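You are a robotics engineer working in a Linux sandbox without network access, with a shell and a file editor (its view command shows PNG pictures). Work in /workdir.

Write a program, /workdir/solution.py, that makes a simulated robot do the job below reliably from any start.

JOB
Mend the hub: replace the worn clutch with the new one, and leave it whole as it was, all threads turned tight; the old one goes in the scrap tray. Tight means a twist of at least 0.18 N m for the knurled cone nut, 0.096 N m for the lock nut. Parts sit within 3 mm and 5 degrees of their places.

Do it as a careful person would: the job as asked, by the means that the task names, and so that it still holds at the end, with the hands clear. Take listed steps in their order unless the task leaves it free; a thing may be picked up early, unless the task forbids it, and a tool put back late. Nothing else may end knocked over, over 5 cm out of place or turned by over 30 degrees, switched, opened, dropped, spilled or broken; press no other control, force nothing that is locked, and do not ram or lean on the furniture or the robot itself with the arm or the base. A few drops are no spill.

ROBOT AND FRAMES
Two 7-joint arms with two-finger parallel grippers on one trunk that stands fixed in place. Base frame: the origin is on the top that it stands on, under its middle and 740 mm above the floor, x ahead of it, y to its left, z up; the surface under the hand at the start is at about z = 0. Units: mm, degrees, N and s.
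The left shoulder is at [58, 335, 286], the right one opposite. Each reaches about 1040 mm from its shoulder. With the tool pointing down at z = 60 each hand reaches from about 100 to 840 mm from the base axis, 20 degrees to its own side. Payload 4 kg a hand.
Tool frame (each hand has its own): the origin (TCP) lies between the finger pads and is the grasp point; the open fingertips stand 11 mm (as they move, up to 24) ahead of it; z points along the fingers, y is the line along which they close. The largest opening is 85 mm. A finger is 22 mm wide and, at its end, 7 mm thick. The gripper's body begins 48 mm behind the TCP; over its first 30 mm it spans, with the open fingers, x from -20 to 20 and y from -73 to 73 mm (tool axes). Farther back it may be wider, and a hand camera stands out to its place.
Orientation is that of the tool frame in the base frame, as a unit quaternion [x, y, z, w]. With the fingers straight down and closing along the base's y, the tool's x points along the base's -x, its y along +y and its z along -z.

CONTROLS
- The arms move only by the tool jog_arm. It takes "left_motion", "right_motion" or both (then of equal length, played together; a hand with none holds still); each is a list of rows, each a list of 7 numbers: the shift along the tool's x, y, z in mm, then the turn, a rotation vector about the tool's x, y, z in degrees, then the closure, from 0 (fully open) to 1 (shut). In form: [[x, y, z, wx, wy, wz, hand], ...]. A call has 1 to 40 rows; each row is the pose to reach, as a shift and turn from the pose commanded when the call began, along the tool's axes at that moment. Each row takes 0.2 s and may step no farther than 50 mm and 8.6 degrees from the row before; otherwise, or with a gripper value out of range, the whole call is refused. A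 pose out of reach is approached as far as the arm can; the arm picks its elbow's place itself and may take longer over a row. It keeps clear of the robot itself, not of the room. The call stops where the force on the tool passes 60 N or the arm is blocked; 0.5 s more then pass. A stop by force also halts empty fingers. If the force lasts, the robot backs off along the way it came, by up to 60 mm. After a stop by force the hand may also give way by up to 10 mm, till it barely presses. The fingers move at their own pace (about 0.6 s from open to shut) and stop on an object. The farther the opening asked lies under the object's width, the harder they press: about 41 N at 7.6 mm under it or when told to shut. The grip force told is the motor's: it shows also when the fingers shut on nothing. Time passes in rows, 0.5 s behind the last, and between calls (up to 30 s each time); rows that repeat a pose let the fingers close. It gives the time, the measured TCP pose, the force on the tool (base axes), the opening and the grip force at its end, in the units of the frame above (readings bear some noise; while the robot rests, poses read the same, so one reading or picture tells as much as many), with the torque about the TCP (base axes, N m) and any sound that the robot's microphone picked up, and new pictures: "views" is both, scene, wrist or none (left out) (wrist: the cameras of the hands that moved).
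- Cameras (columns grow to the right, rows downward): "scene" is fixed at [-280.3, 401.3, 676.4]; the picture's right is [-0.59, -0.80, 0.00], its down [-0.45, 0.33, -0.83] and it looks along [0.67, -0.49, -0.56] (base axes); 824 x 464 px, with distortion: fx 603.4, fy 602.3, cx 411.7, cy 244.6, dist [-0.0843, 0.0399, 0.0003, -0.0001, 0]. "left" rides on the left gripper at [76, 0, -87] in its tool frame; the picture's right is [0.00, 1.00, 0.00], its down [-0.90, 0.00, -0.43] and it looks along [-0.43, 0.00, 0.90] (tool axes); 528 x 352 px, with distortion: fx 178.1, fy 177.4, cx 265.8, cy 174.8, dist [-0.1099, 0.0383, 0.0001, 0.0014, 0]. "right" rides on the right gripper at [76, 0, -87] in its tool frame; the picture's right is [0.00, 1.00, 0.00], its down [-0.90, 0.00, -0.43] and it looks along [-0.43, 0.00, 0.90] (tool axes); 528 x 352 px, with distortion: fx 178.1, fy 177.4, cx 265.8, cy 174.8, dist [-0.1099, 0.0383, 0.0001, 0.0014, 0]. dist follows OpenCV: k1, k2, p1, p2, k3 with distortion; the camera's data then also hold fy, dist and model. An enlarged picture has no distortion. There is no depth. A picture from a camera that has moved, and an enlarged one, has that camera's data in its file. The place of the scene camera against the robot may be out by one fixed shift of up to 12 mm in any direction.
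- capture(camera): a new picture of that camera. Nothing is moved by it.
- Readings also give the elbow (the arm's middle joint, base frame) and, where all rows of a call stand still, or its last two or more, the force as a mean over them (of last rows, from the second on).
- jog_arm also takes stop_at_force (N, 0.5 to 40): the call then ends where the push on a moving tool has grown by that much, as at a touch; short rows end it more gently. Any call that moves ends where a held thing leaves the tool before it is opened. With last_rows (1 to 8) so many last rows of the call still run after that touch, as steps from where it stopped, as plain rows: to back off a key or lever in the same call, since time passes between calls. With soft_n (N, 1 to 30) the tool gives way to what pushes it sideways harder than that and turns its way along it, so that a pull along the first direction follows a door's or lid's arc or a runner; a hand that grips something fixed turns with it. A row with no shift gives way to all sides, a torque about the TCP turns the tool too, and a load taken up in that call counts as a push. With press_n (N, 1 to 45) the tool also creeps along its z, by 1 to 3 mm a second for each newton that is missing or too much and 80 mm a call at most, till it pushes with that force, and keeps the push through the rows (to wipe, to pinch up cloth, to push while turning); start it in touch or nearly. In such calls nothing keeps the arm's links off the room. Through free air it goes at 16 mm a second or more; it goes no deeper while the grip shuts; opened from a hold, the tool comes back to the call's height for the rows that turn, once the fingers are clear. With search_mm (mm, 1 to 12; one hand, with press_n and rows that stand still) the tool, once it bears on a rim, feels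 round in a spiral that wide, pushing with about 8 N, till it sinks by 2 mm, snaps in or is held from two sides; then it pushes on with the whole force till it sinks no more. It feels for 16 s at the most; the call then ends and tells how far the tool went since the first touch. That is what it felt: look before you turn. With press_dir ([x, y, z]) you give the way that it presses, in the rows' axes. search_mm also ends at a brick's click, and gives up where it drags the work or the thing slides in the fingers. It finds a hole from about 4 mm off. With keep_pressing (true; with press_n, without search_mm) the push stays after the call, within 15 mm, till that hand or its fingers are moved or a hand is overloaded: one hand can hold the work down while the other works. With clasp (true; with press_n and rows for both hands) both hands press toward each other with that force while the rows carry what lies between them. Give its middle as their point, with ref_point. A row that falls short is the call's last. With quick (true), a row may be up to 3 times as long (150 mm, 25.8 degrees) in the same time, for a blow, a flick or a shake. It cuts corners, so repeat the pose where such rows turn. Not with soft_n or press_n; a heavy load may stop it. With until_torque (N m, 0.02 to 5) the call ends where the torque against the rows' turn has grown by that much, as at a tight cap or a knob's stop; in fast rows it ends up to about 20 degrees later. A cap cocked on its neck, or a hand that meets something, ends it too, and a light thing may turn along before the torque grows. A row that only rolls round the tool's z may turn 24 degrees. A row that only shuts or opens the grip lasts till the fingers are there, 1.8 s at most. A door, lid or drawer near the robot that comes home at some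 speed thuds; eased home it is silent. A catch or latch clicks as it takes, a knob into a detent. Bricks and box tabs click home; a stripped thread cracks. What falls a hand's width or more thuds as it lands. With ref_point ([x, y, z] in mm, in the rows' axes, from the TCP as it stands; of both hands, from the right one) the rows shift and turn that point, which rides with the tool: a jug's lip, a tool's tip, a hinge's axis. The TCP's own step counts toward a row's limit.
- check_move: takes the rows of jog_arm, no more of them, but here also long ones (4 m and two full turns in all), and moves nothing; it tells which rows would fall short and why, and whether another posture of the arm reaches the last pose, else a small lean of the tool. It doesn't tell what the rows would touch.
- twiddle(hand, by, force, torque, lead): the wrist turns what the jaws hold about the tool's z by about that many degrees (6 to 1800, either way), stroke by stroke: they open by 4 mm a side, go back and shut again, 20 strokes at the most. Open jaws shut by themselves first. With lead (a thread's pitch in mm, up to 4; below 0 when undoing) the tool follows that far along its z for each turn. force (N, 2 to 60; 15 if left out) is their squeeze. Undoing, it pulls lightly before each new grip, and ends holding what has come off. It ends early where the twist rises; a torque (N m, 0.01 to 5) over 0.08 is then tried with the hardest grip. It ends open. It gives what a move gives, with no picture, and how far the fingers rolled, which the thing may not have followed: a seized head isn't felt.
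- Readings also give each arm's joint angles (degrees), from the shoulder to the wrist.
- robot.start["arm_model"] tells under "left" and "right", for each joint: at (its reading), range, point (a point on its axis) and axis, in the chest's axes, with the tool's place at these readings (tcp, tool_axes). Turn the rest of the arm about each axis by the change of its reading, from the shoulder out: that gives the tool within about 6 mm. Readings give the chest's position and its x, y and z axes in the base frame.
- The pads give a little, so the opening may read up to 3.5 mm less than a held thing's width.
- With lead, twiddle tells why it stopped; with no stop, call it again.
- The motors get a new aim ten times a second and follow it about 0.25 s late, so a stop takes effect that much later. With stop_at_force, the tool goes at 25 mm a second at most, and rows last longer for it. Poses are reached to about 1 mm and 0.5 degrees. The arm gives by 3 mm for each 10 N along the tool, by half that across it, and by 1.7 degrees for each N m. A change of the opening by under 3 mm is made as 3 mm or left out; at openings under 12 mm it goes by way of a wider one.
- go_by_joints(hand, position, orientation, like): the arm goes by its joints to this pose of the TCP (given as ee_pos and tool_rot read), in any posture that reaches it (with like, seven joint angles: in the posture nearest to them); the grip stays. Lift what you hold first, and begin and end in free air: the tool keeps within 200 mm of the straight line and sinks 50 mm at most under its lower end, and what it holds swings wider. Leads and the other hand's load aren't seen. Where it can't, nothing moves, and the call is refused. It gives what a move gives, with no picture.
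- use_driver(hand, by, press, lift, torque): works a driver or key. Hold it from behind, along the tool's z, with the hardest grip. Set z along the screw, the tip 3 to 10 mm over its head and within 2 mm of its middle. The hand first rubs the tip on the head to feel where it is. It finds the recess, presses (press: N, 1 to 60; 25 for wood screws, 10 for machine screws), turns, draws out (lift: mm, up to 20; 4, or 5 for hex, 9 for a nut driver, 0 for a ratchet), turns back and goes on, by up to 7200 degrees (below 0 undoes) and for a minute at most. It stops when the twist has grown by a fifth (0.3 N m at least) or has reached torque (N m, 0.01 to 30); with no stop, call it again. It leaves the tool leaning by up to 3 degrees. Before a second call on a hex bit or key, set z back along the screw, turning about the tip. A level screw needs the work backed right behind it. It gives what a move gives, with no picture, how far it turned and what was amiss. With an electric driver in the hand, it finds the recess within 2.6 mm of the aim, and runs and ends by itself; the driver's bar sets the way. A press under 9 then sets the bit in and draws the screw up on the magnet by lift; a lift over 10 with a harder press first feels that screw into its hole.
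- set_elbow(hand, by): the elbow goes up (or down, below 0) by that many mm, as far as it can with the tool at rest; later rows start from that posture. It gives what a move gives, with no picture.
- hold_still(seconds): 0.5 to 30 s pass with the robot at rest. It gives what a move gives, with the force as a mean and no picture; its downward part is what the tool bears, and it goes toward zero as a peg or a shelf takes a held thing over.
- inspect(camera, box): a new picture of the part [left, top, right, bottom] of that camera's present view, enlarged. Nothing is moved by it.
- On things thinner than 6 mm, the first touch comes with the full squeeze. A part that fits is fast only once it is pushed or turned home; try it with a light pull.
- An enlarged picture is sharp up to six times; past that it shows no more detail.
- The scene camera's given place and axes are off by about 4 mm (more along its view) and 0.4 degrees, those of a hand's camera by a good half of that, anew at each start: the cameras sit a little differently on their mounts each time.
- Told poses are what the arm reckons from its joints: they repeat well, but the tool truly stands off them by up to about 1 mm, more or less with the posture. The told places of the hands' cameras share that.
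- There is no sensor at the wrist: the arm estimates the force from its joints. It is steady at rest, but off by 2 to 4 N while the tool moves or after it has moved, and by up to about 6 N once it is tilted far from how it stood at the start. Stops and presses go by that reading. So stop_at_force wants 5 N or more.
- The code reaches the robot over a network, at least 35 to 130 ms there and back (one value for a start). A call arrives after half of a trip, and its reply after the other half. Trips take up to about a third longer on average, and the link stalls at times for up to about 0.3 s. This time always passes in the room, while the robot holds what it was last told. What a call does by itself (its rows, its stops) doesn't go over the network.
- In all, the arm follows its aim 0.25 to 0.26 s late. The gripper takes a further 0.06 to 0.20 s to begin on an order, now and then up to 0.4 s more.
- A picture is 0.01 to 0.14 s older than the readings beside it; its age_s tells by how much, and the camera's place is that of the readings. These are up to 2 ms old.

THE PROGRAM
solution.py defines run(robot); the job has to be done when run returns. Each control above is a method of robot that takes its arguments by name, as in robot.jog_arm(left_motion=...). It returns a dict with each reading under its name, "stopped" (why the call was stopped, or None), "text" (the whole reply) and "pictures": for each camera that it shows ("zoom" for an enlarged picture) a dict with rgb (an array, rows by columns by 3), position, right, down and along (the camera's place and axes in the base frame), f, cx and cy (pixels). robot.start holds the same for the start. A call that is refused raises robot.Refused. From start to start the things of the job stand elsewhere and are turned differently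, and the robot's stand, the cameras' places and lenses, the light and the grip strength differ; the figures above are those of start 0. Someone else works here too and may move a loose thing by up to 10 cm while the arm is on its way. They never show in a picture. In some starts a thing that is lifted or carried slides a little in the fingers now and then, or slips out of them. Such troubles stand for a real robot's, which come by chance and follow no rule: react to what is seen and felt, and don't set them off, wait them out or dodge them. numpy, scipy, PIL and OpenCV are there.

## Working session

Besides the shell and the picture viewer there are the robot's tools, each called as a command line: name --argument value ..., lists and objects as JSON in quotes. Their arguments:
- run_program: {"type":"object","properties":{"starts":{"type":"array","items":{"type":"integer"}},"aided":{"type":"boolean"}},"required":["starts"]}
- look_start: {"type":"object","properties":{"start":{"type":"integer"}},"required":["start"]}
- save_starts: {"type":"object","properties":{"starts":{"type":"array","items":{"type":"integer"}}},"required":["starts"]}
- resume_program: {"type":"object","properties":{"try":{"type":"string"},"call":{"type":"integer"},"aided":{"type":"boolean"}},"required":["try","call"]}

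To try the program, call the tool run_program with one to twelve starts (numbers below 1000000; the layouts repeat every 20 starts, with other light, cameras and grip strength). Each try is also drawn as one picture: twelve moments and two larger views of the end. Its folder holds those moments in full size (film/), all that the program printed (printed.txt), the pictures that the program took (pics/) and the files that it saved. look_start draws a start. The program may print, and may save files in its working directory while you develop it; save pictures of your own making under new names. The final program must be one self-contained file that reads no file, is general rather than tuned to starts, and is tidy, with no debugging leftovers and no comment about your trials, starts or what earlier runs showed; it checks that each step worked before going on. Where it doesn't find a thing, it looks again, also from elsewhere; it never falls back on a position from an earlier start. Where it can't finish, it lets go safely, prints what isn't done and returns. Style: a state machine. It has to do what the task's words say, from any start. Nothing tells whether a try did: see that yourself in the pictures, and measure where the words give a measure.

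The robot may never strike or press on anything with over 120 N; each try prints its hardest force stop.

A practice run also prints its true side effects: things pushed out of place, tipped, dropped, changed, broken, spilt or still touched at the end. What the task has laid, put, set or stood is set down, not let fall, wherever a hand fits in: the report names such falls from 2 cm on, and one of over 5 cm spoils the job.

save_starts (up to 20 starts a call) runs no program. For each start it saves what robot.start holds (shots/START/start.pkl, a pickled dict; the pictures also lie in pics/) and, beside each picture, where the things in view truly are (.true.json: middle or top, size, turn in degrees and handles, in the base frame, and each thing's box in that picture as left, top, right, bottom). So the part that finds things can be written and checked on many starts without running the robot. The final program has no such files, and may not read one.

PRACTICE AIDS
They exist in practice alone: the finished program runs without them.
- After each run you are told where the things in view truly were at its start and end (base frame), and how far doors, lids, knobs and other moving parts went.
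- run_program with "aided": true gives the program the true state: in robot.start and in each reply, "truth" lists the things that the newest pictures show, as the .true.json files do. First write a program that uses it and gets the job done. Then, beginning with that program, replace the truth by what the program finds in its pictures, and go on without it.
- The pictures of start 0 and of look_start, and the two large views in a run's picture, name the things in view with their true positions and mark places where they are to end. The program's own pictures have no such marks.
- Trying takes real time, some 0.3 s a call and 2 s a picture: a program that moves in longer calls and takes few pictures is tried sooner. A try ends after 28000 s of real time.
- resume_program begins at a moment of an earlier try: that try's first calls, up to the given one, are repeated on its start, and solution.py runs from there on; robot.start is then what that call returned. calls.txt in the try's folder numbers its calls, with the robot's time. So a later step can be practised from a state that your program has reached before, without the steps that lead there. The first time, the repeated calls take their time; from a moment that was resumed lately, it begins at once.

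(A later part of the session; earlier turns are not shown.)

```bash
cd /workdir && ls dev dev/src && wc -l dev/src/*.py
```

```text
dev:
build.sh
data.py
e1.py
e2.py
e3.py
e4.py
e5.py
e6.py
e7.py
e8.py
e9.py
ed.py
exp_grip.py
hooks.py
kin.py
lib.py
meas.py
mk.sh
mont.py
src
src_v1
src_v2
src_v4
src_v5
src_v6
sum.sh
sum2.sh
t_cal.py
t_col.py
t_cone.py
t_crop.py
t_depth.py
t_dims.py
t_find.py
t_fit.py
t_hub.py
t_ident.py
t_map.py
t_odd.py
t_odd2.py
t_over.py
t_room.py
t_show.py
t_spots.py
t_spots2.py
t_tight.py
tr.sh
x1.py
x2.py
x3.py

dev/src:
00_head.py
10_view.py
20_fit.py
25_parts.py
30_table.py
40_arm.py
50_bench.py
60_job.py
  121 dev/src/00_head.py
  109 dev/src/10_view.py
  202 dev/src/20_fit.py
  145 dev/src/25_parts.py
   74 dev/src/30_table.py
  228 dev/src/40_arm.py
  390 dev/src/50_bench.py
  537 dev/src/60_job.py
 1806 total
```

```bash
cd /workdir && cat dev/src/60_job.py
```

```text
# ---------------------------------------------------------------- the job

MOST_STEPS, MOST_TROUBLES = 300, 30


class Job:
    """The state machine. Each state does one step, checks it, and gives the next state.

    next_step picks the state that suits what is known. With no troubles, they come in this order:
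        survey, find_hub, measure_hub, find_tray, search_for (the new clutch);
        from the top of the hub down: unscrew (a nut), take_off, and set_down or scrap;
        from the bottom up: pick_up, put_on, screw_on (a nut);
        check.
    A trouble leads to recover, a lost part to retake or search_for, and a dead end to give_up.

    stack: the parts on the axle, from below. undone: how far each nut is turned back from tight.
    missing: the lost parts, each with its last pose. regrip: the held part has to be taken anew.
    balked: it has borne too early once. misfit: the nut on top has to come off again.
    """

    def __init__(self, robot):
        self.robot = robot
        self.arm = Arm(robot, "right")
        self.bench = Bench(self.arm)
        self.surveyed = False
        self.stack = [WORN_CLUTCH, SHELL, SPROCKET, CONE_NUT, LOCK_NUT]
        self.undone = {nut: 0.0 for nut in NUTS}
        self.tight = set(NUTS)
        self.missing = {NEW_CLUTCH: None}
        self.first_spins = {}
        self.last_yaws = {}
        self.regrip = False
        self.balked = False
        self.misfit = False

    def run(self):
        state, steps, troubles = self.next_step, 0, 0
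        while state:
            steps += 1
            try:
                state = state() if steps < MOST_STEPS and troubles < MOST_TROUBLES else self.give_up()
            except (Trouble, self.robot.Refused) as trouble:
                print(f"{state.__name__}: {trouble}")
                troubles += 1
                state = self.recover

    @property
    def scrapped(self):
        pose = self.bench.places.get(WORN_CLUTCH)
        return pose is not None and bool(self.bench.in_tray(pose.place(WORN_CLUTCH.shape.middle)))

    @property
    def strays(self):
        """Loose parts that have come to lie on another part or close to the axle."""
        return [part for part, pose in self.bench.places.items() if part not in self.stack
                and (part.shape.floor(pose) > 15 or distance(pose.pos, self.bench.hub) < part.shape.size + 32)]

    @property
    def wanted(self):
        """The part that is to go to its place next."""
        if not self.scrapped:
            return WORN_CLUTCH
        return MENDED[len(self.stack)] if len(self.stack) < len(MENDED) else None

    def next_step(self):
        bench, top = self.bench, self.stack[-1] if self.stack else None
        if not self.surveyed:
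            return self.survey
        if self.arm.mount is None:
            return self.find_hub
        if bench.tray is None:
            return self.find_tray
        if bench.held is WORN_CLUTCH:
            return self.scrap
        if bench.held:
            fit = not self.regrip and bench.held.grip.matches(bench.hold)
            return self.put_on if fit and bench.held is self.wanted else self.set_down
        if self.missing:
            return self.search_for
        if self.strays:
            return self.pick_up
        if WORN_CLUTCH in self.stack or self.misfit:
            return self.unscrew if top in NUTS and self.undone[top] <= THREAD else self.take_off
        if top in NUTS and top not in self.tight:
            return self.screw_on
        return self.pick_up if self.wanted else self.check

    # -- finding things

    def survey(self):
        """Put the left arm out of the way and map the table."""
        arm, bench, table = self.arm, self.bench, self.bench.table
        left = Arm(self.robot, "left")
        if not table.views:
            for each in (left, arm):
                table.add(each.view(each.lens))
            left.move(Pose(at(left.aim.pos, 460), left.aim.rot))
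        left.swing(left.over(left.shoulder + 400 * heading(60), 460, -140), [-60, 10, 0, 80, 0, 90, 140])
        arm.go(Pose(at(arm.aim.pos, 430), arm.aim.rot))
        bench.lookouts = []
        for place in SURVEY:
            rot = pointing_down(min(180, arm.azimuth(at(place, 0)) + 145) if place[0] > 200 else 90, 12)
            arm.move(Pose(at(at(place, 0) - rot @ CAMERA, 430), rot))
            bench.lookouts.append((arm.aim, bench.map_here()))
        self.surveyed = True
        return self.next_step

    def find_hub(self):
        """The hub is a black sprocket high over a blue plate."""
        arm, bench, table = self.arm, self.bench, self.bench.table
        for _ in bench.sweeps():
            blue = table.evidence("blue", 10)
            scores = (ndimage.uniform_filter(table.evidence("black", 117), 7)
                      * np.minimum(ndimage.uniform_filter(blue, 13) / 0.04, 1))
            for place in list(table.peaks(scores, 70, 0.12))[:3]:
                plate = table.GROUND[(blue > 0.25) & table.within(place, 95)]
                if len(plate) < 3 or not arm.reaches(arm.over(place, HIGH, -120)):
                    continue
                bench.straighten(arm.over(place, HIGH, -120))
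                table.add(arm.capture())
                pose, match = bench.sight(SPROCKET, upright(place, SPROCKET.seat), 35)
                if match > FAIR_MATCH:
                    bench.note_hub(pose.pos, plate)
                    bench.places = {part: upright(pose.pos, part.seat) for part in self.stack}
                    return self.measure_hub
        return self.stop("the hub isn't in sight")

    def measure_hub(self):
        arm, bench = self.arm, self.bench
        sights = []
        for height, roll in ((270, -120), (195, -120), (195, 0), (195, 120)):
            arm.spin(arm.roll - roll)
            arm.go(arm.over(bench.hub, height, roll))
            view = arm.zoom(at(bench.hub, 125), 48)
            for part in (LOCK_NUT, SPROCKET):
                pose, match = bench.fit_part(view, part, spins(part.shape, bench.places[part]), 9, rise=2)
                if match > GOOD_MATCH:
                    sights.append((view, part, pose))
                    bench.places[part] = pose
        if len(sights) < 6 or not bench.calibrate(sights):
            raise Trouble("the hub can't be measured")
        self.first_spins = {part: pose.spin for part, pose in bench.places.items()}
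        bench.places = {part: upright(bench.hub, part.seat, self.first_spins[part]) for part in self.stack}
        return self.next_step

    def find_tray(self):
        bench, table = self.bench, self.bench.table
        for since in bench.sweeps():
            red = table.evidence("red", 14, since)
            for place in list(table.peaks(ndimage.uniform_filter(red, 9), 120, 0.2))[:3]:
                if bench.look_from(place, 300) and bench.sight_tray(place):
                    table.bound(ndimage.binary_dilation(red > 0.3, iterations=2) & table.within(place, 110), highest=0)
                    return self.next_step
        return self.stop("the scrap tray isn't in sight")

    def search_for(self):
        """Find a part whose place isn't known: near where it was last, or anywhere on the table."""
        bench, table = self.bench, self.bench.table
        part, last = next(iter(self.missing.items()))
        pose = bench.find(part, last and last.place(part.shape.middle))
        if pose is None:
            return self.stop(f"the {part.name} isn't in sight")
        # A nut's ends look alike, so it is taken to point the way that it did last.
        if part in NUTS and pose.axis @ last.axis < -0.15:
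            pose = part.shape.flipped(pose)
        corners = pose.place(part.shape.corners)
        blob = table.within(corners.mean(axis=0), part.shape.size + 12) & (table.heights < corners[:, 2].max() + 45)
        table.bound(blob, highest=0)
        bench.places[part] = pose
        del self.missing[part]
        return self.next_step

    # -- handling

    def resting(self, part):
        """A part's pose on the hub; a nut stands as high as it is undone."""
        known = self.bench.places.get(part)
        rise = np.clip(self.undone.get(part, 0), 0, THREAD) / 360 * PITCH
        return upright(self.bench.hub, part.seat + rise, known.spin if known else 0)

    def lose(self, part, last):
        self.bench.places.pop(part, None)
        self.missing[part] = last

    def close_on(self, part, pose, width):
        """Shut the fingers on a part at `pose`."""
        arm, bench = self.arm, self.bench
        arm.fingers(width - 10)
        if abs(arm.width - width) > 2.5:
            if not bench.on_hub(pose):
                bench.misses.append(pose.pos)
                self.lose(part, pose)
            raise Trouble(f"the fingers missed the {part.name}")
        hold = arm.pose.inverse() * pose
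        bench.hold = hold.shifted([0, -hold.place(part.shape.middle)[1], 0])
        bench.held, arm.loaded = part, True
        self.regrip = self.balked = False
        bench.places.pop(part, None)
        self.missing.pop(part, None)
        if part in self.stack:
            self.stack.remove(part)

    def let_go(self, pose, back=0.0):
        """Open the fingers on a part that is now at `pose`; draw the hand that far back, and up."""
        arm, bench = self.arm, self.bench
        part, bench.held, arm.loaded = bench.held, None, False
        bench.places[part], self.last_yaws[part] = pose, yaw_of(arm.aim.rot)
        if bench.on_hub(pose):
            self.stack.append(part)
        arm.fingers(part.opening)
        if back:
            arm.go(arm.aim.shifted(-back * arm.aim.axis), stride=15)
        arm.go(arm.aim.shifted((self.over_the_axle(part) if bench.on_hub(pose) else HOVER) * UP), stride=25)

    def lift(self, height, force):
        """Lift the held part until it is all over that height; tells whether it came freely."""
        arm, bench = self.arm, self.bench
        lowest = (arm.aim * bench.hold).place(bench.held.shape.corners)[:, 2].min()
        return lowest > height or arm.feel(arm.aim.shifted((height - lowest) * UP), force)

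    def lower(self, goal, beyond=3.5, stride=5.0):
        """Bring the held part down to `goal` until it bears; gives how far above that it stopped."""
        self.arm.feel(goal.shifted(-beyond * UP), 9, stride)
        return self.arm.pose.pos[2] - goal.pos[2]

    def put_down(self, place):
        """Lower the held part, which hangs over a place, let go of it and see how it has come to rest.

        If it bears too early at two places running, it is the part that hangs lower than it seems.
        """
        arm, bench, part = self.arm, self.bench, self.bench.held
        pose = part.shape.resting(place, arm.aim.rot @ bench.hold.rot)
        if self.lower(above(place[2], pose * bench.hold.inverse(), arm.width)) > 12 and not self.balked:
            self.balked = True
            bench.misses.append(place)
            raise Trouble(f"the {part.name} met something on its way down")
        self.let_go(pose, back=45 if arm.aim.axis[2] > -0.6 else 0)
        if pose.tilt < 30:
            bench.places[part], match = bench.sight(part, upright(place, place[2], pose.spin), 12, rise=0.3)
            if match > GOOD_MATCH:
                return
        self.lose(part, pose)

    def over_the_axle(self, part):
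        """How far over its grip on the hub the open hand is clear of the axle."""
        return AXLE_TOP + 20 - part.seat if part.grip.lean else HOVER - 10

    def approach_hub(self, part, groups, height):
        """Go that high over the best of these poses, at which the hand has a part on the hub; gives that pose."""
        goal = self.bench.approach(self.bench.ranked(groups, part.opening, ["hub", *self.stack], slack=5), height)
        if goal is None:
            raise Trouble(f"the hand can't get at the {part.name}'s seat")
        return goal

    def reach_for(self, part, yaws):
        """Bring the open fingers round a part on the hub, at a yaw from these groups; gives the part's pose."""
        arm, bench, grip, pose = self.arm, self.bench, part.grip, self.resting(part)
        arm.fingers(part.opening)
        tools = [[grip.tool(pose, yaw) for yaw in group] for group in yaws]
        goal = self.approach_hub(part, tools, self.over_the_axle(part))
        seen, match = bench.sight(part, pose, 3)
        if match < FAIR_MATCH:
            raise Trouble(f"the {part.name} isn't on the hub")
        pose, yaw = upright(pose.pos, pose.pos[2], seen.spin), yaw_of(goal.rot)
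        arm.settle(grip.tool(pose, yaw + (wrap(pose.spin + 90 - yaw, 60) if part is LOCK_NUT else 0)))
        return pose

    def reach_for_nut(self, nut, way):
        """Reach for a nut with the wrist wound back; gives a stroke that way, in whole flats, that it has room for."""
        arm = self.arm
        self.reach_for(nut, [[arm.azimuth(self.bench.hub) + way * roll] for roll in range(120, 0, -20)])
        return way * min((ROLL_RANGE + way * arm.roll) // 60, 4) * 60

    def stroke(self, nut, angle, squeeze):
        """Grip a nut and turn it along its thread; then open and turn back."""
        angles = np.linspace(0, angle, int(abs(angle) / 23.9) + 2)
        rows = [((0, 0, PITCH * a / 360), (0, 0, a), nut.grip.width - squeeze) for a in angles]
        rows += [(rows[-1][0], (0, 0, a), nut.grip.width + 10) for a in angles[::-1]]
        if not self.arm.jog(rows):
            raise Trouble(f"the {nut.name} doesn't turn: {self.arm.reading['stopped'] or 'no room'}")

    def tighten(self, nut, angle, squeeze):
        """Turn a nut on in small steps; tells whether it stopped so firmly that it forced the fingers apart."""
        arm, widths = self.arm, []
        arm.fingers(nut.grip.width - squeeze)
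        if not arm.holds:
            raise Trouble(f"the fingers missed the {nut.name}")
        while len(widths) < angle / 10:
            arm.jog([((0, 0, 0), (0, 0, 10), arm.opening)] * 2)
            widths.append(arm.width)
            if widths[-1] > min(widths) + 0.5:
                return True
        arm.fingers(nut.grip.width + 10)
        arm.spin(-angle)
        return False

    # -- the steps

    def unscrew(self):
        nut = self.stack[-1]
        stroke = self.reach_for_nut(nut, -1)
        self.tight.discard(nut)
        while self.undone[nut] <= THREAD:
            self.stroke(nut, stroke, 9)
            self.undone[nut] -= stroke
        self.arm.go(self.arm.aim.shifted(self.over_the_axle(nut) * UP))
        return self.next_step

    def take_off(self, part=None):
        part = part or self.stack[-1]
        pose = self.reach_for(part, [ANY_YAW])
        self.close_on(part, pose, part.grip.width)
        self.misfit = False
        if self.lift(AXLE_TOP + 14, 20 if part in NUTS else 35):
            return self.next_step
        if part in NUTS:
            self.undone[part] = THREAD - 360
        self.lower(part.grip.tool(pose, yaw_of(self.arm.aim.rot)))
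        self.let_go(pose)
        raise Trouble(f"the {part.name} doesn't come off")

    def retake(self):
        """A part that slipped near the axle may have fallen back on it."""
        return self.take_off(list(self.missing)[-1])

    def set_down(self):
        """Put the held part on the table, as nearly upright as the hand can lean.

        If it has to lie, it is best taken up again with its top toward the shoulder.
        """
        bench, part = self.bench, self.bench.held
        for lean, anyhow, spot in product(part.leans_to_rest(bench.hold), (False, True), bench.free_spots(part)):
            groups, outward = [[], [], []], heading(self.arm.azimuth(spot))
            for tool in bench.placings(spot, lean):
                pose = tool * bench.hold
                rank = np.searchsorted([-0.5, 0.2], pose.axis @ outward) if 30 < pose.tilt < 150 else 0
                if anyhow or pose.tilt < 30 or bench.is_handy(part, pose):
                    groups[rank].append(tool)
            if bench.approach(bench.ranked([group for group in groups if group], part.opening, least=5), 30):
                if bench.sight_held() < 8:
                    self.put_down(spot)
                return self.next_step
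        raise Trouble(f"there is no place for the {part.name}")

    def scrap(self):
        """Put the worn clutch in the tray. It needn't stand there, so the hand leans as suits its reach."""
        bench = self.bench
        if bench.look_from(bench.tray.pos, 230) and not bench.sight_tray(bench.tray.pos):
            bench.tray = None
            return self.next_step
        floor = at(bench.tray.pos, TRAY_FLOOR)
        tools = [bench.placings(floor, lean) for lean in (12, 25, -12, 35, -25)]
        if not bench.approach(bench.ranked(tools, WORN_CLUTCH.opening, least=-3, slack=5), 45):
            raise Trouble("the hand can't get to the scrap tray")
        bench.sight_held()
        self.put_down(floor)
        return self.next_step

    def hover_over(self, part, pose):
        """Bring the open hand over a part on the table; gives the pose and the width at which to grip it."""
        arm, bench = self.arm, self.bench
        for slack, (grip, yaws) in product((0, 10, 25, 45), chain(*part.ways_to_take(pose))):
            groups = [yaws]
            if part in (SHELL, SPROCKET) and grip is part.grip and part in self.last_yaws:
                groups.insert(0, [self.last_yaws[part]])
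            ranked = bench.takings(part, pose, grip, groups, -slack / 8, slack)
            if ranked:
                arm.fingers(grip.opening)
            goal = bench.approach(ranked, HOVER)
            if goal is not None:
                return goal, grip.width
            bench.shunned += ranked
        bench.shunned.clear()
        return None, None

    def pick_up(self, part=None):
        arm, bench, part = self.arm, self.bench, part or next(iter(self.strays), self.wanted)
        guess = bench.places[part]
        goal, width = self.hover_over(part, guess)
        if goal is None:
            return self.make_room(part)
        pose, match = bench.sight(part, guess, 14, bench.unevenness(guess.pos))
        if match < FAIR_MATCH:
            self.lose(part, guess)
            return self.next_step
        bench.places[part] = pose
        goal = pose * guess.inverse() * goal
        if not arm.feel(goal.shifted(25 * UP), 12):
            raise Trouble("the hand met something")
        arm.settle(goal.shifted(25 * UP))
        if not arm.feel(goal, 12) and arm.pose.pos[2] > goal.pos[2] + 3:
            raise Trouble("the fingers met something")
        arm.rest()
        self.close_on(part, pose, width)
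        if pose.tilt < 30 and not part.grip.matches(bench.hold):
            bench.misses.append(pose.pos)
        self.lift(part.shape.floor(pose) + 25, 20)
        return self.next_step

    def make_room(self, part):
        """Take away the nearest loose part that may keep the hand from the wanted one."""
        places = self.bench.places
        gaps = {other: distance(pose.pos, places[part].pos) - other.shape.size
                for other, pose in places.items() if other is not part and other not in self.stack}
        if part is not self.wanted or min(gaps.values(), default=np.inf) > 90:
            raise Trouble(f"the hand can't get at the {part.name}")
        return self.pick_up(min(gaps, key=gaps.get))

    def put_on(self):
        arm, bench, part = self.arm, self.bench, self.bench.held
        seat = self.resting(part)
        over = (AXLE_TOP + 4 - seat.pos[2]) * UP
        tools = [upright(seat.pos, seat.pos[2], self.first_spins.get(part, 0) + spin) * bench.hold.inverse()
                 for spin in range(0, 360, 10)]
        groups = [tools[:1], tools[1:]] if part in (SHELL, SPROCKET) else [tools]
        self.regrip = True
        goal = self.approach_hub(part, groups, over[2] + 10)
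        seat = goal * bench.hold
        bench.sight_held()
        if not part.grip.matches(bench.hold):
            return self.set_down
        goal = seat * bench.hold.inverse()
        arm.settle(goal.shifted(over))
        if not arm.feel(goal.shifted(over - 9 * UP), 6, stride=1.5):
            arm.find_hole()
            goal = Pose(at(arm.aim.pos, goal.pos[2]), arm.aim.rot)
        short = self.lower(goal, beyond=8, stride=1.5) if part in NUTS else self.lower(goal)
        if short > 3:
            raise Trouble(f"the {part.name} stops {short:.0f} mm over its seat")
        sunk = part in NUTS and short < -2
        if sunk and bench.height_on_axle(part, seat.spin, (part.seat, seat.pos[2])) < part.seat + 3:
            bench.hold = part.shape.flipped(bench.hold)
            raise Trouble(f"the {part.name} slides past its thread, so it is upside down")
        self.let_go(seat)
        if bench.sight(part, seat, 3)[1] < FAIR_MATCH:
            self.stack.pop()
            self.lose(part, seat)
            return self.retake
        return self.next_step

    def screw_on(self):
        arm, bench, nut = self.arm, self.bench, self.stack[-1]
        squeeze = 6 if nut is LOCK_NUT else 9
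        self.undone[nut] = min(self.undone[nut], THREAD)
        stroke = self.reach_for_nut(nut, 1)
        while self.undone[nut] > 100:
            angle = min(stroke, self.undone[nut] - 60)
            self.undone[nut] -= angle
            self.stroke(nut, angle, squeeze)
        if not any(self.tighten(nut, stroke, squeeze) for _ in range(6)):
            self.misfit = True
            raise Trouble(f"the {nut.name} doesn't get tight")
        self.tight.add(nut)
        self.undone[nut] = 0.0
        bench.places[nut] = self.resting(nut)
        arm.fingers(nut.opening)
        arm.go(arm.aim.shifted(self.over_the_axle(nut) * UP))
        return self.next_step

    def check(self):
        """The lock nut shows by its height that all under it is seated; the worn clutch has to be in the tray."""
        arm, bench = self.arm, self.bench
        overhead = [Pose(at(bench.hub, 205), pointing_down(yaw)) for yaw in ANY_YAW]
        bench.approach(bench.ranked([overhead], arm.opening), 0)
        pose, match = bench.sight(LOCK_NUT, self.resting(LOCK_NUT), 3, rise=3)
        if match < GOOD_MATCH or abs(pose.pos[2] - LOCK_NUT.seat) > 3:
            raise Trouble("the lock nut isn't on its seat")
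        place = bench.places[WORN_CLUTCH].place(WORN_CLUTCH.shape.middle)
        if bench.look_from(place, 190):
            if bench.identify(WORN_CLUTCH, bench.ground(place), fallen=True)[1] < FAIR_MATCH:
                self.lose(WORN_CLUTCH, bench.places[WORN_CLUTCH])
            if not bench.sight_tray(place):
                bench.tray = None
        if not self.scrapped:
            return self.next_step
        self.withdraw()
        print("The hub is mended and the worn clutch is in the scrap tray.")
        return None

    # -- troubles

    def recover(self):
        """Get the hand clear, and note a part that is gone from the fingers or a pose that failed."""
        arm, bench = self.arm, self.bench
        arm.rest()
        slipped = bench.held and not arm.holds
        if slipped:
            self.lose(bench.held, arm.pose * bench.hold)
            bench.held, arm.loaded = None, False
        elif bench.goal is not None:
            bench.shunned.append(bench.goal)
        bench.goal = None
        if bench.held:
            self.lift(AXLE_TOP + 14 if distance(arm.aim.pos, bench.hub) < 40 else 40, 35)
        else:
            if slipped or arm.holds:
                arm.fingers(arm.width + 36)
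            arm.move(Pose(at(arm.aim.pos, max(arm.aim.pos[2], 210)), arm.aim.rot), stride=20)
        if slipped and distance(arm.aim.pos, bench.hub) < 120:
            return self.retake
        return self.next_step

    def withdraw(self):
        arm = self.arm
        arm.move(Pose(at(arm.aim.pos, max(arm.aim.pos[2], HIGH)), arm.aim.rot), stride=25)

    def stop(self, reason):
        print(f"Can't go on: {reason}.")
        return self.give_up

    def give_up(self):
        """Put down what is held, get the hand clear and tell what is left to do."""
        arm, bench = self.arm, self.bench
        with suppress(Trouble, self.robot.Refused):
            self.recover()
            if bench.held:
                self.set_down()
        with suppress(Trouble, self.robot.Refused):
            if bench.held:
                arm.loaded = False
                arm.feel(Pose(at(arm.aim.pos, 25), arm.aim.rot), 9)
                arm.fingers(arm.width + 14)
            self.withdraw()
        left = [] if self.scrapped else ["the worn clutch isn't in the scrap tray"]
        left += [f"the {part.name} isn't on the hub" for part in MENDED if part not in self.stack]
        left += [f"the {nut.name} isn't tight" for nut in NUTS if nut in self.stack and nut not in self.tight]
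        print("Not done:", "; ".join(left or ["the last check of the hub failed"]))
        return None


def run(robot):
    job = Job(robot)
    try:
        job.run()
    except Exception as error:
        print(f"Can't go on: {error!r}.")
        job.give_up()
```

```bash
cd /workdir && cat dev/src/50_bench.py
```

```text
# ---------------------------------------------------------------- the bench: where things are, and ways among them

HOVER = 55.0
HIGH = 320.0
ANY_YAW = np.arange(0, 360, 10.0)
SURVEY = ((250, -300), (250, -80), (250, 140), (130, 50))
OUTSKIRTS = ((60, -130), (250, -500), (430, -330), (470, -80), (430, 150), (250, 300), (40, 200))


class Bench:
    """The working arm with all that is known of the things around it.

    places: the poses of the parts that aren't held. hold: the held part's pose in the tool.
    lookouts: the survey's poses with their pictures. goal: the pose that the hand last made for.
    shunned: poses at which the hand had trouble. misses: places where a part wasn't as it seemed.
    """

    def __init__(self, arm):
        self.arm = arm
        self.table = Table()
        self.hub = None
        self.tray = None
        self.places = {}
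        self.held = None
        self.hold = None
        self.lookouts = []
        self.goal = None
        self.shunned = []
        self.misses = []

    def on_hub(self, pose):
        return self.hub is not None and distance(pose.pos, self.hub) < 6

    def in_tray(self, places):
        if self.tray is None:
            return np.zeros(np.shape(places)[:-1], bool)
        return np.all(np.abs(self.tray.inverse().place(places))[..., :2] < TRAY_SIZE / 2, axis=-1)

    # -- room

    def posts(self, without=()):
        """The known things as upright cylinders: (x, y, radius, top)."""
        rims = [pose.place(points) for part, pose in self.places.items() if part not in without
                for points, _ in part.shape.rims]
        posts = [(*rim.mean(0)[:2], np.hypot(*(rim - rim.mean(0))[:, :2].T).max(), rim[:, 2].max()) for rim in rims]
        if self.tray is not None:
            posts += [(x, y, 5, TRAY_RIM) for x, y, _ in self.tray.place(TRAY_WALL)]
        if self.hub is not None and "hub" not in without:
            posts += [(*self.hub[:2], 6, AXLE_TOP), (*self.hub[:2], 20, NEW_CLUTCH.seat)]
        return posts

    def room(self, poses, width, without=(), slack=0.0):
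        """For each pose of the tool, the clearance of each ball of the hand and the forearm."""
        balls = hand_balls(width)
        points = np.array([np.vstack([pose.place(balls[:, :3]), self.arm.forearm(pose)]) for pose in poses])
        return self.table.clearance(points, self.posts(without), slack) - np.append(balls[:, 3], 4 * [60])

    def is_clear(self, poses):
        """Whether the hand and its load have room at all these poses."""
        if self.held:
            load = np.array([(pose * self.hold).place(self.held.shape.corners[::7]) for pose in poses])
            if self.table.clearance(load, self.posts()).min() < 9:
                return False
        return self.room(poses, self.arm.opening).min() > 15

    def ranked(self, groups, width, without=(), least=0.0, slack=0.0):
        """Group by group, the best of the poses that the arm reaches from above with at least that clearance."""
        arm, ranked = self.arm, []
        for poses in groups:
            costs = []
            for pose in filter(arm.reaches, poses):
                room = self.room([pose.shifted(rise * UP) for rise in (0, 40, 100)], width, without, slack)
                if room.min() >= least and not any(pose.near(other, 20, 19) for other in self.shunned):
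                    strain = abs(arm.roll_of(pose) - arm.roll) / 100 + arm.strain(pose)
                    costs.append(((np.maximum(35 + slack - room, 0) ** 2).sum() / 100 + strain, pose))
            ranked += [pose for _, pose in sorted(costs, key=lambda entry: entry[0])[:24 // len(groups)]]
        return ranked

    def free_spots(self, part):
        """Bare places near the hub and in easy reach; first those with room to take the part to the hub."""
        table, ground = self.table, self.table.GROUND
        room = np.minimum(table.clearance(ground, self.posts()), table.clearance(ground + 120 * UP) - 30)
        room -= part.shape.radius
        reach = np.linalg.norm(ground[..., :2] - self.arm.shoulder[:2], axis=-1)
        scores = np.minimum(room, 72) - 0.12 * (np.linalg.norm(ground - self.hub, axis=-1) + (reach - 450).clip(0))
        usable = (room > 15) & (reach > 300) & (reach < 600) & (ground[..., 0] > 100) & (np.abs(ground[..., 1]) < 340)
        for miss in self.misses:
            usable &= ~table.within(miss, 50)
        places = islice(table.peaks(np.where(usable & ~self.in_tray(ground), scores, -999), 50, -999), 16)
        return sorted(places, key=lambda place: not self.is_handy(part, upright(place)))[:6]

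    def takings(self, part, pose, grip, yaws, least, slack=0.0):
        """The ranked poses in which the open hand can take a loose part by that grip, at a yaw from these groups."""
        tools = [[above(part.shape.floor(pose), grip.tool(pose, yaw), grip.width) for yaw in group] for group in yaws]
        return self.ranked(tools, grip.opening, [part], least, slack)

    def is_handy(self, part, pose):
        """Whether there is room to spare for a grip that takes a part from this pose to the hub, or helps it up."""
        helping, _ = part.ways_to_take(pose)
        return any(self.takings(part, pose, grip, [yaws[::2]], least=6) for grip, yaws in helping)

    # -- ways

    def route(self, goal):
        """The corners of a way up, across at the lowest level that is clear, and down."""
        arm = self.arm
        lowest = max(arm.aim.pos[2], goal.pos[2])
        for level in np.arange(lowest, max(lowest + 1, 440), 20):
            start, end = (arm.raised(pose, level) for pose in (arm.aim, goal))
            if self.is_clear([start] + arm.way(start, end, 15)):
                break
        return [start, end, goal]

    def travel(self, goal):
        arm = self.arm
        for corner in self.route(goal):
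            if not corner.near(arm.aim, 0.2, 0.1):
                for pose in arm.way(arm.aim, corner, 600, 120):
                    arm.go(pose, stride=30 if self.held else 45)
                    arm.raise_elbow()

    def straighten(self, toward):
        """Rise, and go by the joints into a posture with the elbow straight up, high over a pose."""
        arm, level = self.arm, HIGH + (60 if self.held else 0)
        if arm.aim.pos[2] < level - 15:
            arm.move(arm.raised(Pose(arm.aim.pos, pointing_down(yaw_of(arm.aim.rot))), level))
        if arm.aim.pos[2] < level - 15:
            raise Trouble("the arm can't rise")
        reach = np.clip(distance(toward.pos, arm.shoulder), 330, 540)
        goal = arm.over(arm.shoulder + reach * heading(arm.azimuth(toward.pos)), level,
                        np.clip(arm.roll_of(toward), -125, 125))
        with suppress(arm.robot.Refused):
            arm.swing(goal, arm.joints(goal))

    def approach(self, ranked, height):
        """Go that high over the first of the ranked poses that the arm can really take, and give it."""
        if not ranked:
            return None
        for afresh in [True] if self.arm.askew and not self.held else [False, True]:
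            if afresh:
                self.straighten(ranked[0])
            for pose in ranked:
                if self.arm.can_pass(self.route(pose.shifted(height * UP)) + [pose]):
                    self.goal = pose
                    self.travel(pose.shifted(height * UP))
                    return pose
        return None

    def placings(self, spot, lean):
        """The tool's poses with that lean at which the held part rests on a spot."""
        rots = [pointing_down(yaw, lean) for yaw in ANY_YAW]
        tools = [self.held.shape.resting(spot, rot @ self.hold.rot) * self.hold.inverse() for rot in rots]
        return [above(spot[2], tool, self.arm.width) for tool in tools]

    # -- looking

    def look_from(self, place, height):
        """Put the camera over a place, with the TCP at that height or more; tells whether it got there."""
        rots = [pointing_down(yaw, 12) for yaw in ANY_YAW[::2]]
        groups = [[Pose(at(place - rot @ CAMERA, height + rise), rot) for rot in rots] for rise in (0, 50, 100, 150)]
        return self.try_for(self.ranked(groups, self.arm.opening, least=10))

    def try_for(self, ranked):
        """Go to one of these poses to look; it does no harm to fall short in free air."""
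        try:
            return self.approach(ranked, 0) is not None
        except Trouble:
            if self.arm.reading["stopped"]:
                raise
            return False

    def map_here(self, before=None):
        """Add a picture to the map of the table, with the known things in it marked."""
        view = self.arm.capture()
        for part, pose in self.places.items():
            view.cover(pose.place(part.shape.middle + 1.15 * (part.shape.corners - part.shape.middle)))
        if before is not None and self.hub is not None:
            for part in (SHELL, SPROCKET, LOCK_NUT):
                view.cover(at(self.hub, part.seat) + part.shape.corners)
        self.table.add(view, before)
        return view

    def sweeps(self, near=None):
        """Look ever more widely; after each round, give the number of its first view."""
        views = self.table.views
        if near is None:
            yield 0
        self.arm.fingers(FULL_OPENING)
        first = len(views)
        for pose, before in self.lookouts:
            if self.try_for([pose]):
                self.map_here(before)
        yield first
        around = SURVEY if near is None else [near + 110 * heading(angle) for angle in (0, 90, 180, 270)]
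        for places in (around, OUTSKIRTS):
            first = len(views)
            for place in places:
                if self.look_from(at(place, 0), 300):
                    self.map_here()
            yield first

    def odd_spots(self, part, since, moved):
        """Places where the views agree on a thing of about the part's size that isn't known."""
        table, ground, shape = self.table, self.table.GROUND, part.shape
        height = min(shape.height, 45) * 0.7
        odd = table.evidence("odd", height, since)
        if moved:
            odd *= 1 - 0.65 * ndimage.maximum_filter(table.evidence("odd", height, until=2 + len(SURVEY)), 3)
        scores = ndimage.gaussian_filter(odd, shape.radius / 22)
        ring = cv2.morphologyEx(np.pad(disc((shape.size + 14) / table.CELL), 1), cv2.MORPH_GRADIENT, disc(1))
        scores -= 0.7 * ndimage.percentile_filter(odd, 75, footprint=ring)
        known = [(x, y, radius, 60) for x, y, radius, _ in self.posts()]
        scores *= (table.clearance(ground + 55 * UP, known) > 4) & table.within(self.hub, 700)
        return list(table.peaks(scores, 45, 0.12))

    def blinds(self, part, pose):
        """What hides a part that sits on the hub."""
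        if not self.on_hub(pose):
            return []
        over = [(other.shape, upright(pose.pos, other.seat, where.spin))
                for other, where in self.places.items() if self.on_hub(where) and other.seat > part.seat]
        return over + [(AXLE, upright(pose.pos))]

    def fit_part(self, view, part, guesses, reach, rise, tilt=0.01, tries=1):
        """A part's best pose within `reach` of the guesses, about `rise` of their height and `tilt` of their tilt."""
        shape, blinds = part.shape, self.blinds(part, guesses[0])
        spread = [2, 2, rise, tilt, tilt, 4 if shape.sides or not guesses[0].on_end else 0.01]
        found = search(view, shape, guesses, reach, blinds)
        fits = [refine(view, shape, pose, spread, blinds) for pose in found[:tries]]
        return refine(view, shape, max(fits, key=BY_MATCH)[0], spread, blinds)

    def sight(self, part, guess, reach, rise=1.0):
        """Look for a part near a guessed pose; gives its pose and how well it matches."""
        view = self.arm.zoom(guess.place(part.shape.middle), part.shape.size + reach + 5)
        return self.fit_part(view, part, spins(part.shape, guess), reach, rise, 0.01 if guess.on_end else 3)

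    def fits_at(self, view, part, place, fallen):
        """The best fits of a part near a place: upright or, if it may have fallen, however it can rest or lean."""
        shape = part.shape

        def fit(tilts, give):
            step = 12 if give > 1 or shape.size < 30 else 5
            rots = [turn(way * UP) @ turn([0, tilt, 0])
                    for tilt in tilts for way in ([0] if tilt % 180 == 0 else range(0, 360, step))]
            guesses = [shape.resting(place, spun.rot) for rot in rots for spun in spins(shape, Pose(place, rot))]
            return self.fit_part(view, part, guesses, shape.reach, self.unevenness(place) + give / 3, give, tries=4)

        fits = [fit([tilt], 0.01) for tilt in (part.tilts if fallen else [0])]
        if fallen and max(match for _, match in fits) < SURE_MATCH:
            pose, match = fit([20, 40, 60, 120, 140, 160], 6)
            fits.append((pose, match - 0.06))
        return fits

    def belief(self, view, part, pose):
        """How much a fit counts: less if it is partly out of view or on paint, nothing if it is on another part."""
        colours, corners, middle = Colours(view), pose.place(part.shape.corners), pose.place(part.shape.middle)
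        others = [where.place(other.shape.middle) for other, where in self.places.items() if other is not part]
        painted = view.read(colours.red | colours.blue, 0.75 * corners + 0.25 * middle).mean()
        alone = all(np.linalg.norm(middle - other) > 15 for other in others)
        return view.shows(corners).mean() * (1 - painted / 2) * alone

    def identify(self, part, place, fallen):
        """Look for a part near a place; gives its pose and how well it matches."""
        view = self.arm.zoom(place + part.shape.middle, part.shape.size + part.shape.reach + 3)
        fits = self.fits_at(view, part, place, fallen)
        if fallen and place[2] == 0 and distance(place, self.hub) < 100:
            fits += self.fits_at(view, part, at(place, BRAKE_ARM_TOP), fallen)
        return max(((pose, match * self.belief(view, part, pose)) for pose, match in fits), key=BY_MATCH)

    def examine(self, part, place, fallen):
        """Identify a part from right above a place. A doubtful match has to come up anew from a second side."""
        height, middle = place[2] + part.shape.height + 130, part.shape.middle
        if not self.look_from(place, height):
            return None, 0.0
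        pose, match = self.identify(part, place, fallen)
        place = at(pose.place(middle), place[2])
        sides = (place + 70 * heading(self.arm.azimuth(place) + way) for way in (180, 90, 270, 0))
        if 0.8 * FAIR_MATCH < match < SURE_MATCH and any(self.look_from(side, height) for side in sides):
            other, again = self.identify(part, place, fallen)
            agreed = np.linalg.norm(other.place(middle) - pose.place(middle)) < 12
            pose = pose if agreed and match > again else other
            match = (match + again) / 2 if agreed else again - 0.1
        return pose, match - 0.1 * sum(distance(pose.pos, miss) < 15 for miss in self.misses)

    def hunches(self, part, near):
        """Round by round, the places where a part may be."""
        if near is not None and distance(near, self.hub) > 40:
            yield [self.ground(near)]
        for count, since in enumerate(self.sweeps(near)):
            places = [self.ground(spot) for spot in self.odd_spots(part, since, moved=near is not None)[:6]]
            if count == 0 and part in NUTS and SPROCKET in self.places:
                ledge = self.places[SPROCKET].place(SPROCKET_LEDGE * UP)
                places += [ledge + 22 * heading(way) for way in (0, 120, 240)]
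            yield places

    def find(self, part, near):
        """A part's pose, or None. The longer the search has gone on, the poorer a match will do."""
        best, enough = (None, 0.0), 0.38
        for count, places in enumerate(self.hunches(part, near), 1):
            for place in places:
                best = max(best, self.examine(part, place, fallen=near is not None), key=BY_MATCH)
                if best[1] > enough:
                    break
            if best[1] > enough - 0.04 * count:
                break
        return best[0] if best[1] > FAIR_MATCH else None

    def ground(self, place):
        """The point of the table, or of the tray's floor, under a place."""
        return at(place, TRAY_FLOOR if self.in_tray(place) else 0)

    def unevenness(self, place):
        """How unsure the height of the ground is: near the hub a part may lie on its plate."""
        return 3.0 if distance(place, self.hub) < 80 else 0.3

    def sight_held(self):
        """Look how the held part sits in the fingers; if it has slid, note that and tell by how far."""
        arm, shape = self.arm, self.held.shape
        view = arm.zoom((arm.aim * self.hold).place(shape.middle), 1.3 * shape.size + 9)
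        tool, grasp = arm.pose, Pose(np.array([0, 0, fingertip(arm.width) - 8]), np.eye(3))

        def best_of(pitches, drops, reach):
            slides = [tool * grasp.varied([0, 0, 0, 0, pitch, 0]) * grasp.inverse() for pitch in pitches]
            guesses = [(slide * self.hold).shifted(-drop * UP) for slide in slides for drop in drops]
            spread = [2, 0.5, 2, 0.5, 3, 3 if shape.sides else 0.01]
            return refine(view, shape, search(view, shape, guesses, reach)[0], spread, axes=tool.rot)

        pose, match = best_of([0], [0], 7)
        if match < SURE_MATCH:
            slid = best_of(np.arange(-24, 25, 8), np.arange(-4, 0.2 * shape.height + 7, 4), 12)
            pose, match = slid if slid[1] > match + 0.03 else (pose, match)
        hold, ends = tool.inverse() * pose, [0 * UP, shape.height * UP]
        slide = np.linalg.norm(hold.place(ends) - self.hold.place(ends), axis=1).max()
        if match < FAIR_MATCH or slide < 2:
            return 0.0
        self.hold = hold
        return slide

    def height_on_axle(self, part, spin, heights):
        """How high a part on the axle stands, near one of these heights; the camera sees it from aside."""
        view, axle = self.arm.zoom(at(self.hub, max(heights)), 40), [(AXLE, upright(self.hub))]
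        guesses = [upright(self.hub, height, spin) for height in heights]
        fits = [refine(view, part.shape, guess, [0.3, 0.3, 1.5, 0.01, 0.01, 4], axle) for guess in guesses]
        return max(fits, key=BY_MATCH)[0].pos[2]

    def sight_tray(self, near):
        """Lay the tray's outline over the red near a place, and note its pose; tells whether it is there."""
        view, line = self.arm.capture(), np.arange(-220, 221, 2.5)
        if self.held:
            view.cover((self.arm.pose * self.hold).place(self.held.shape.corners))
        plane = at(near, TRAY_RIM) + np.stack(np.meshgrid(line, line, [0.0], indexing="ij"), -1)[:, :, 0]
        red = view.read((2.0 * Colours(view).red - 1) * (view.covered == 0), plane)
        patch = plane[52:-52, 52:-52] - at(near, TRAY_RIM)
        best = least = 0.25
        for spin in range(0, 180, 5):
            outline = np.all(np.abs(patch @ turn(spin * UP))[..., :2] <= TRAY_SIZE / 2, axis=-1)
            share = cv2.filter2D(red, -1, outline.astype(np.float32), borderType=cv2.BORDER_CONSTANT) / outline.sum()
            if share.max() > best:
                best, self.tray = share.max(), upright(plane[np.unravel_index(share.argmax(), share.shape)], 0, spin)
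        return best > least

    def note_hub(self, place, plate):
        """Put the hub in the map. Its brake arm shines like the wood, but lies nearly along the plate."""
        table, self.hub = self.table, at(place, 0)
        way = min(range(0, 180, 2), key=lambda way: np.percentile(np.abs((plate - self.hub) @ heading(way + 90)), 90))
        along = heading(way + BRAKE_ARM_SKEW)
        brake_arm = [table.within(self.hub + out * along, 18 + abs(out) / 9) for out in range(-90, 91, 15)]
        table.bound(table.within(self.hub, 85), highest=20)
        table.bound(np.any(brake_arm, axis=0), lowest=BRAKE_ARM_TOP + 5)

    def calibrate(self, sights):
        """From the same parts seen at several turns of the wrist: the hub's axis and the camera's true seat."""
        def misses(numbers):
            mount = upright((0, 0)).varied(numbers[:6])
            rows = [numbers[:6] / [2, 2, 3, 0.25, 0.25, 0.25]]
            for view, part, pose in sights:
                mark = 0.7 * part.shape.height
                seen = view.pose.inverse().place(pose.place(mark * UP))
                miss = (view.told * mount).inverse().place(at(numbers[6:], part.seat + mark)) - seen
                depth = miss @ unit(seen)
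                rows += [(miss - depth * unit(seen)) / 0.3, [depth * part.shape.radius / 25]]
            return np.concatenate(rows)

        result = least_squares(misses, [0] * 6 + list(sights[-1][2].pos[:2]), loss="soft_l1")
        agreed = np.sqrt(np.mean(result.fun ** 2)) < 2
        if agreed:
            self.arm.mount, self.hub = upright((0, 0)).varied(result.x[:6]), at(result.x[6:], 0)
        return agreed
```

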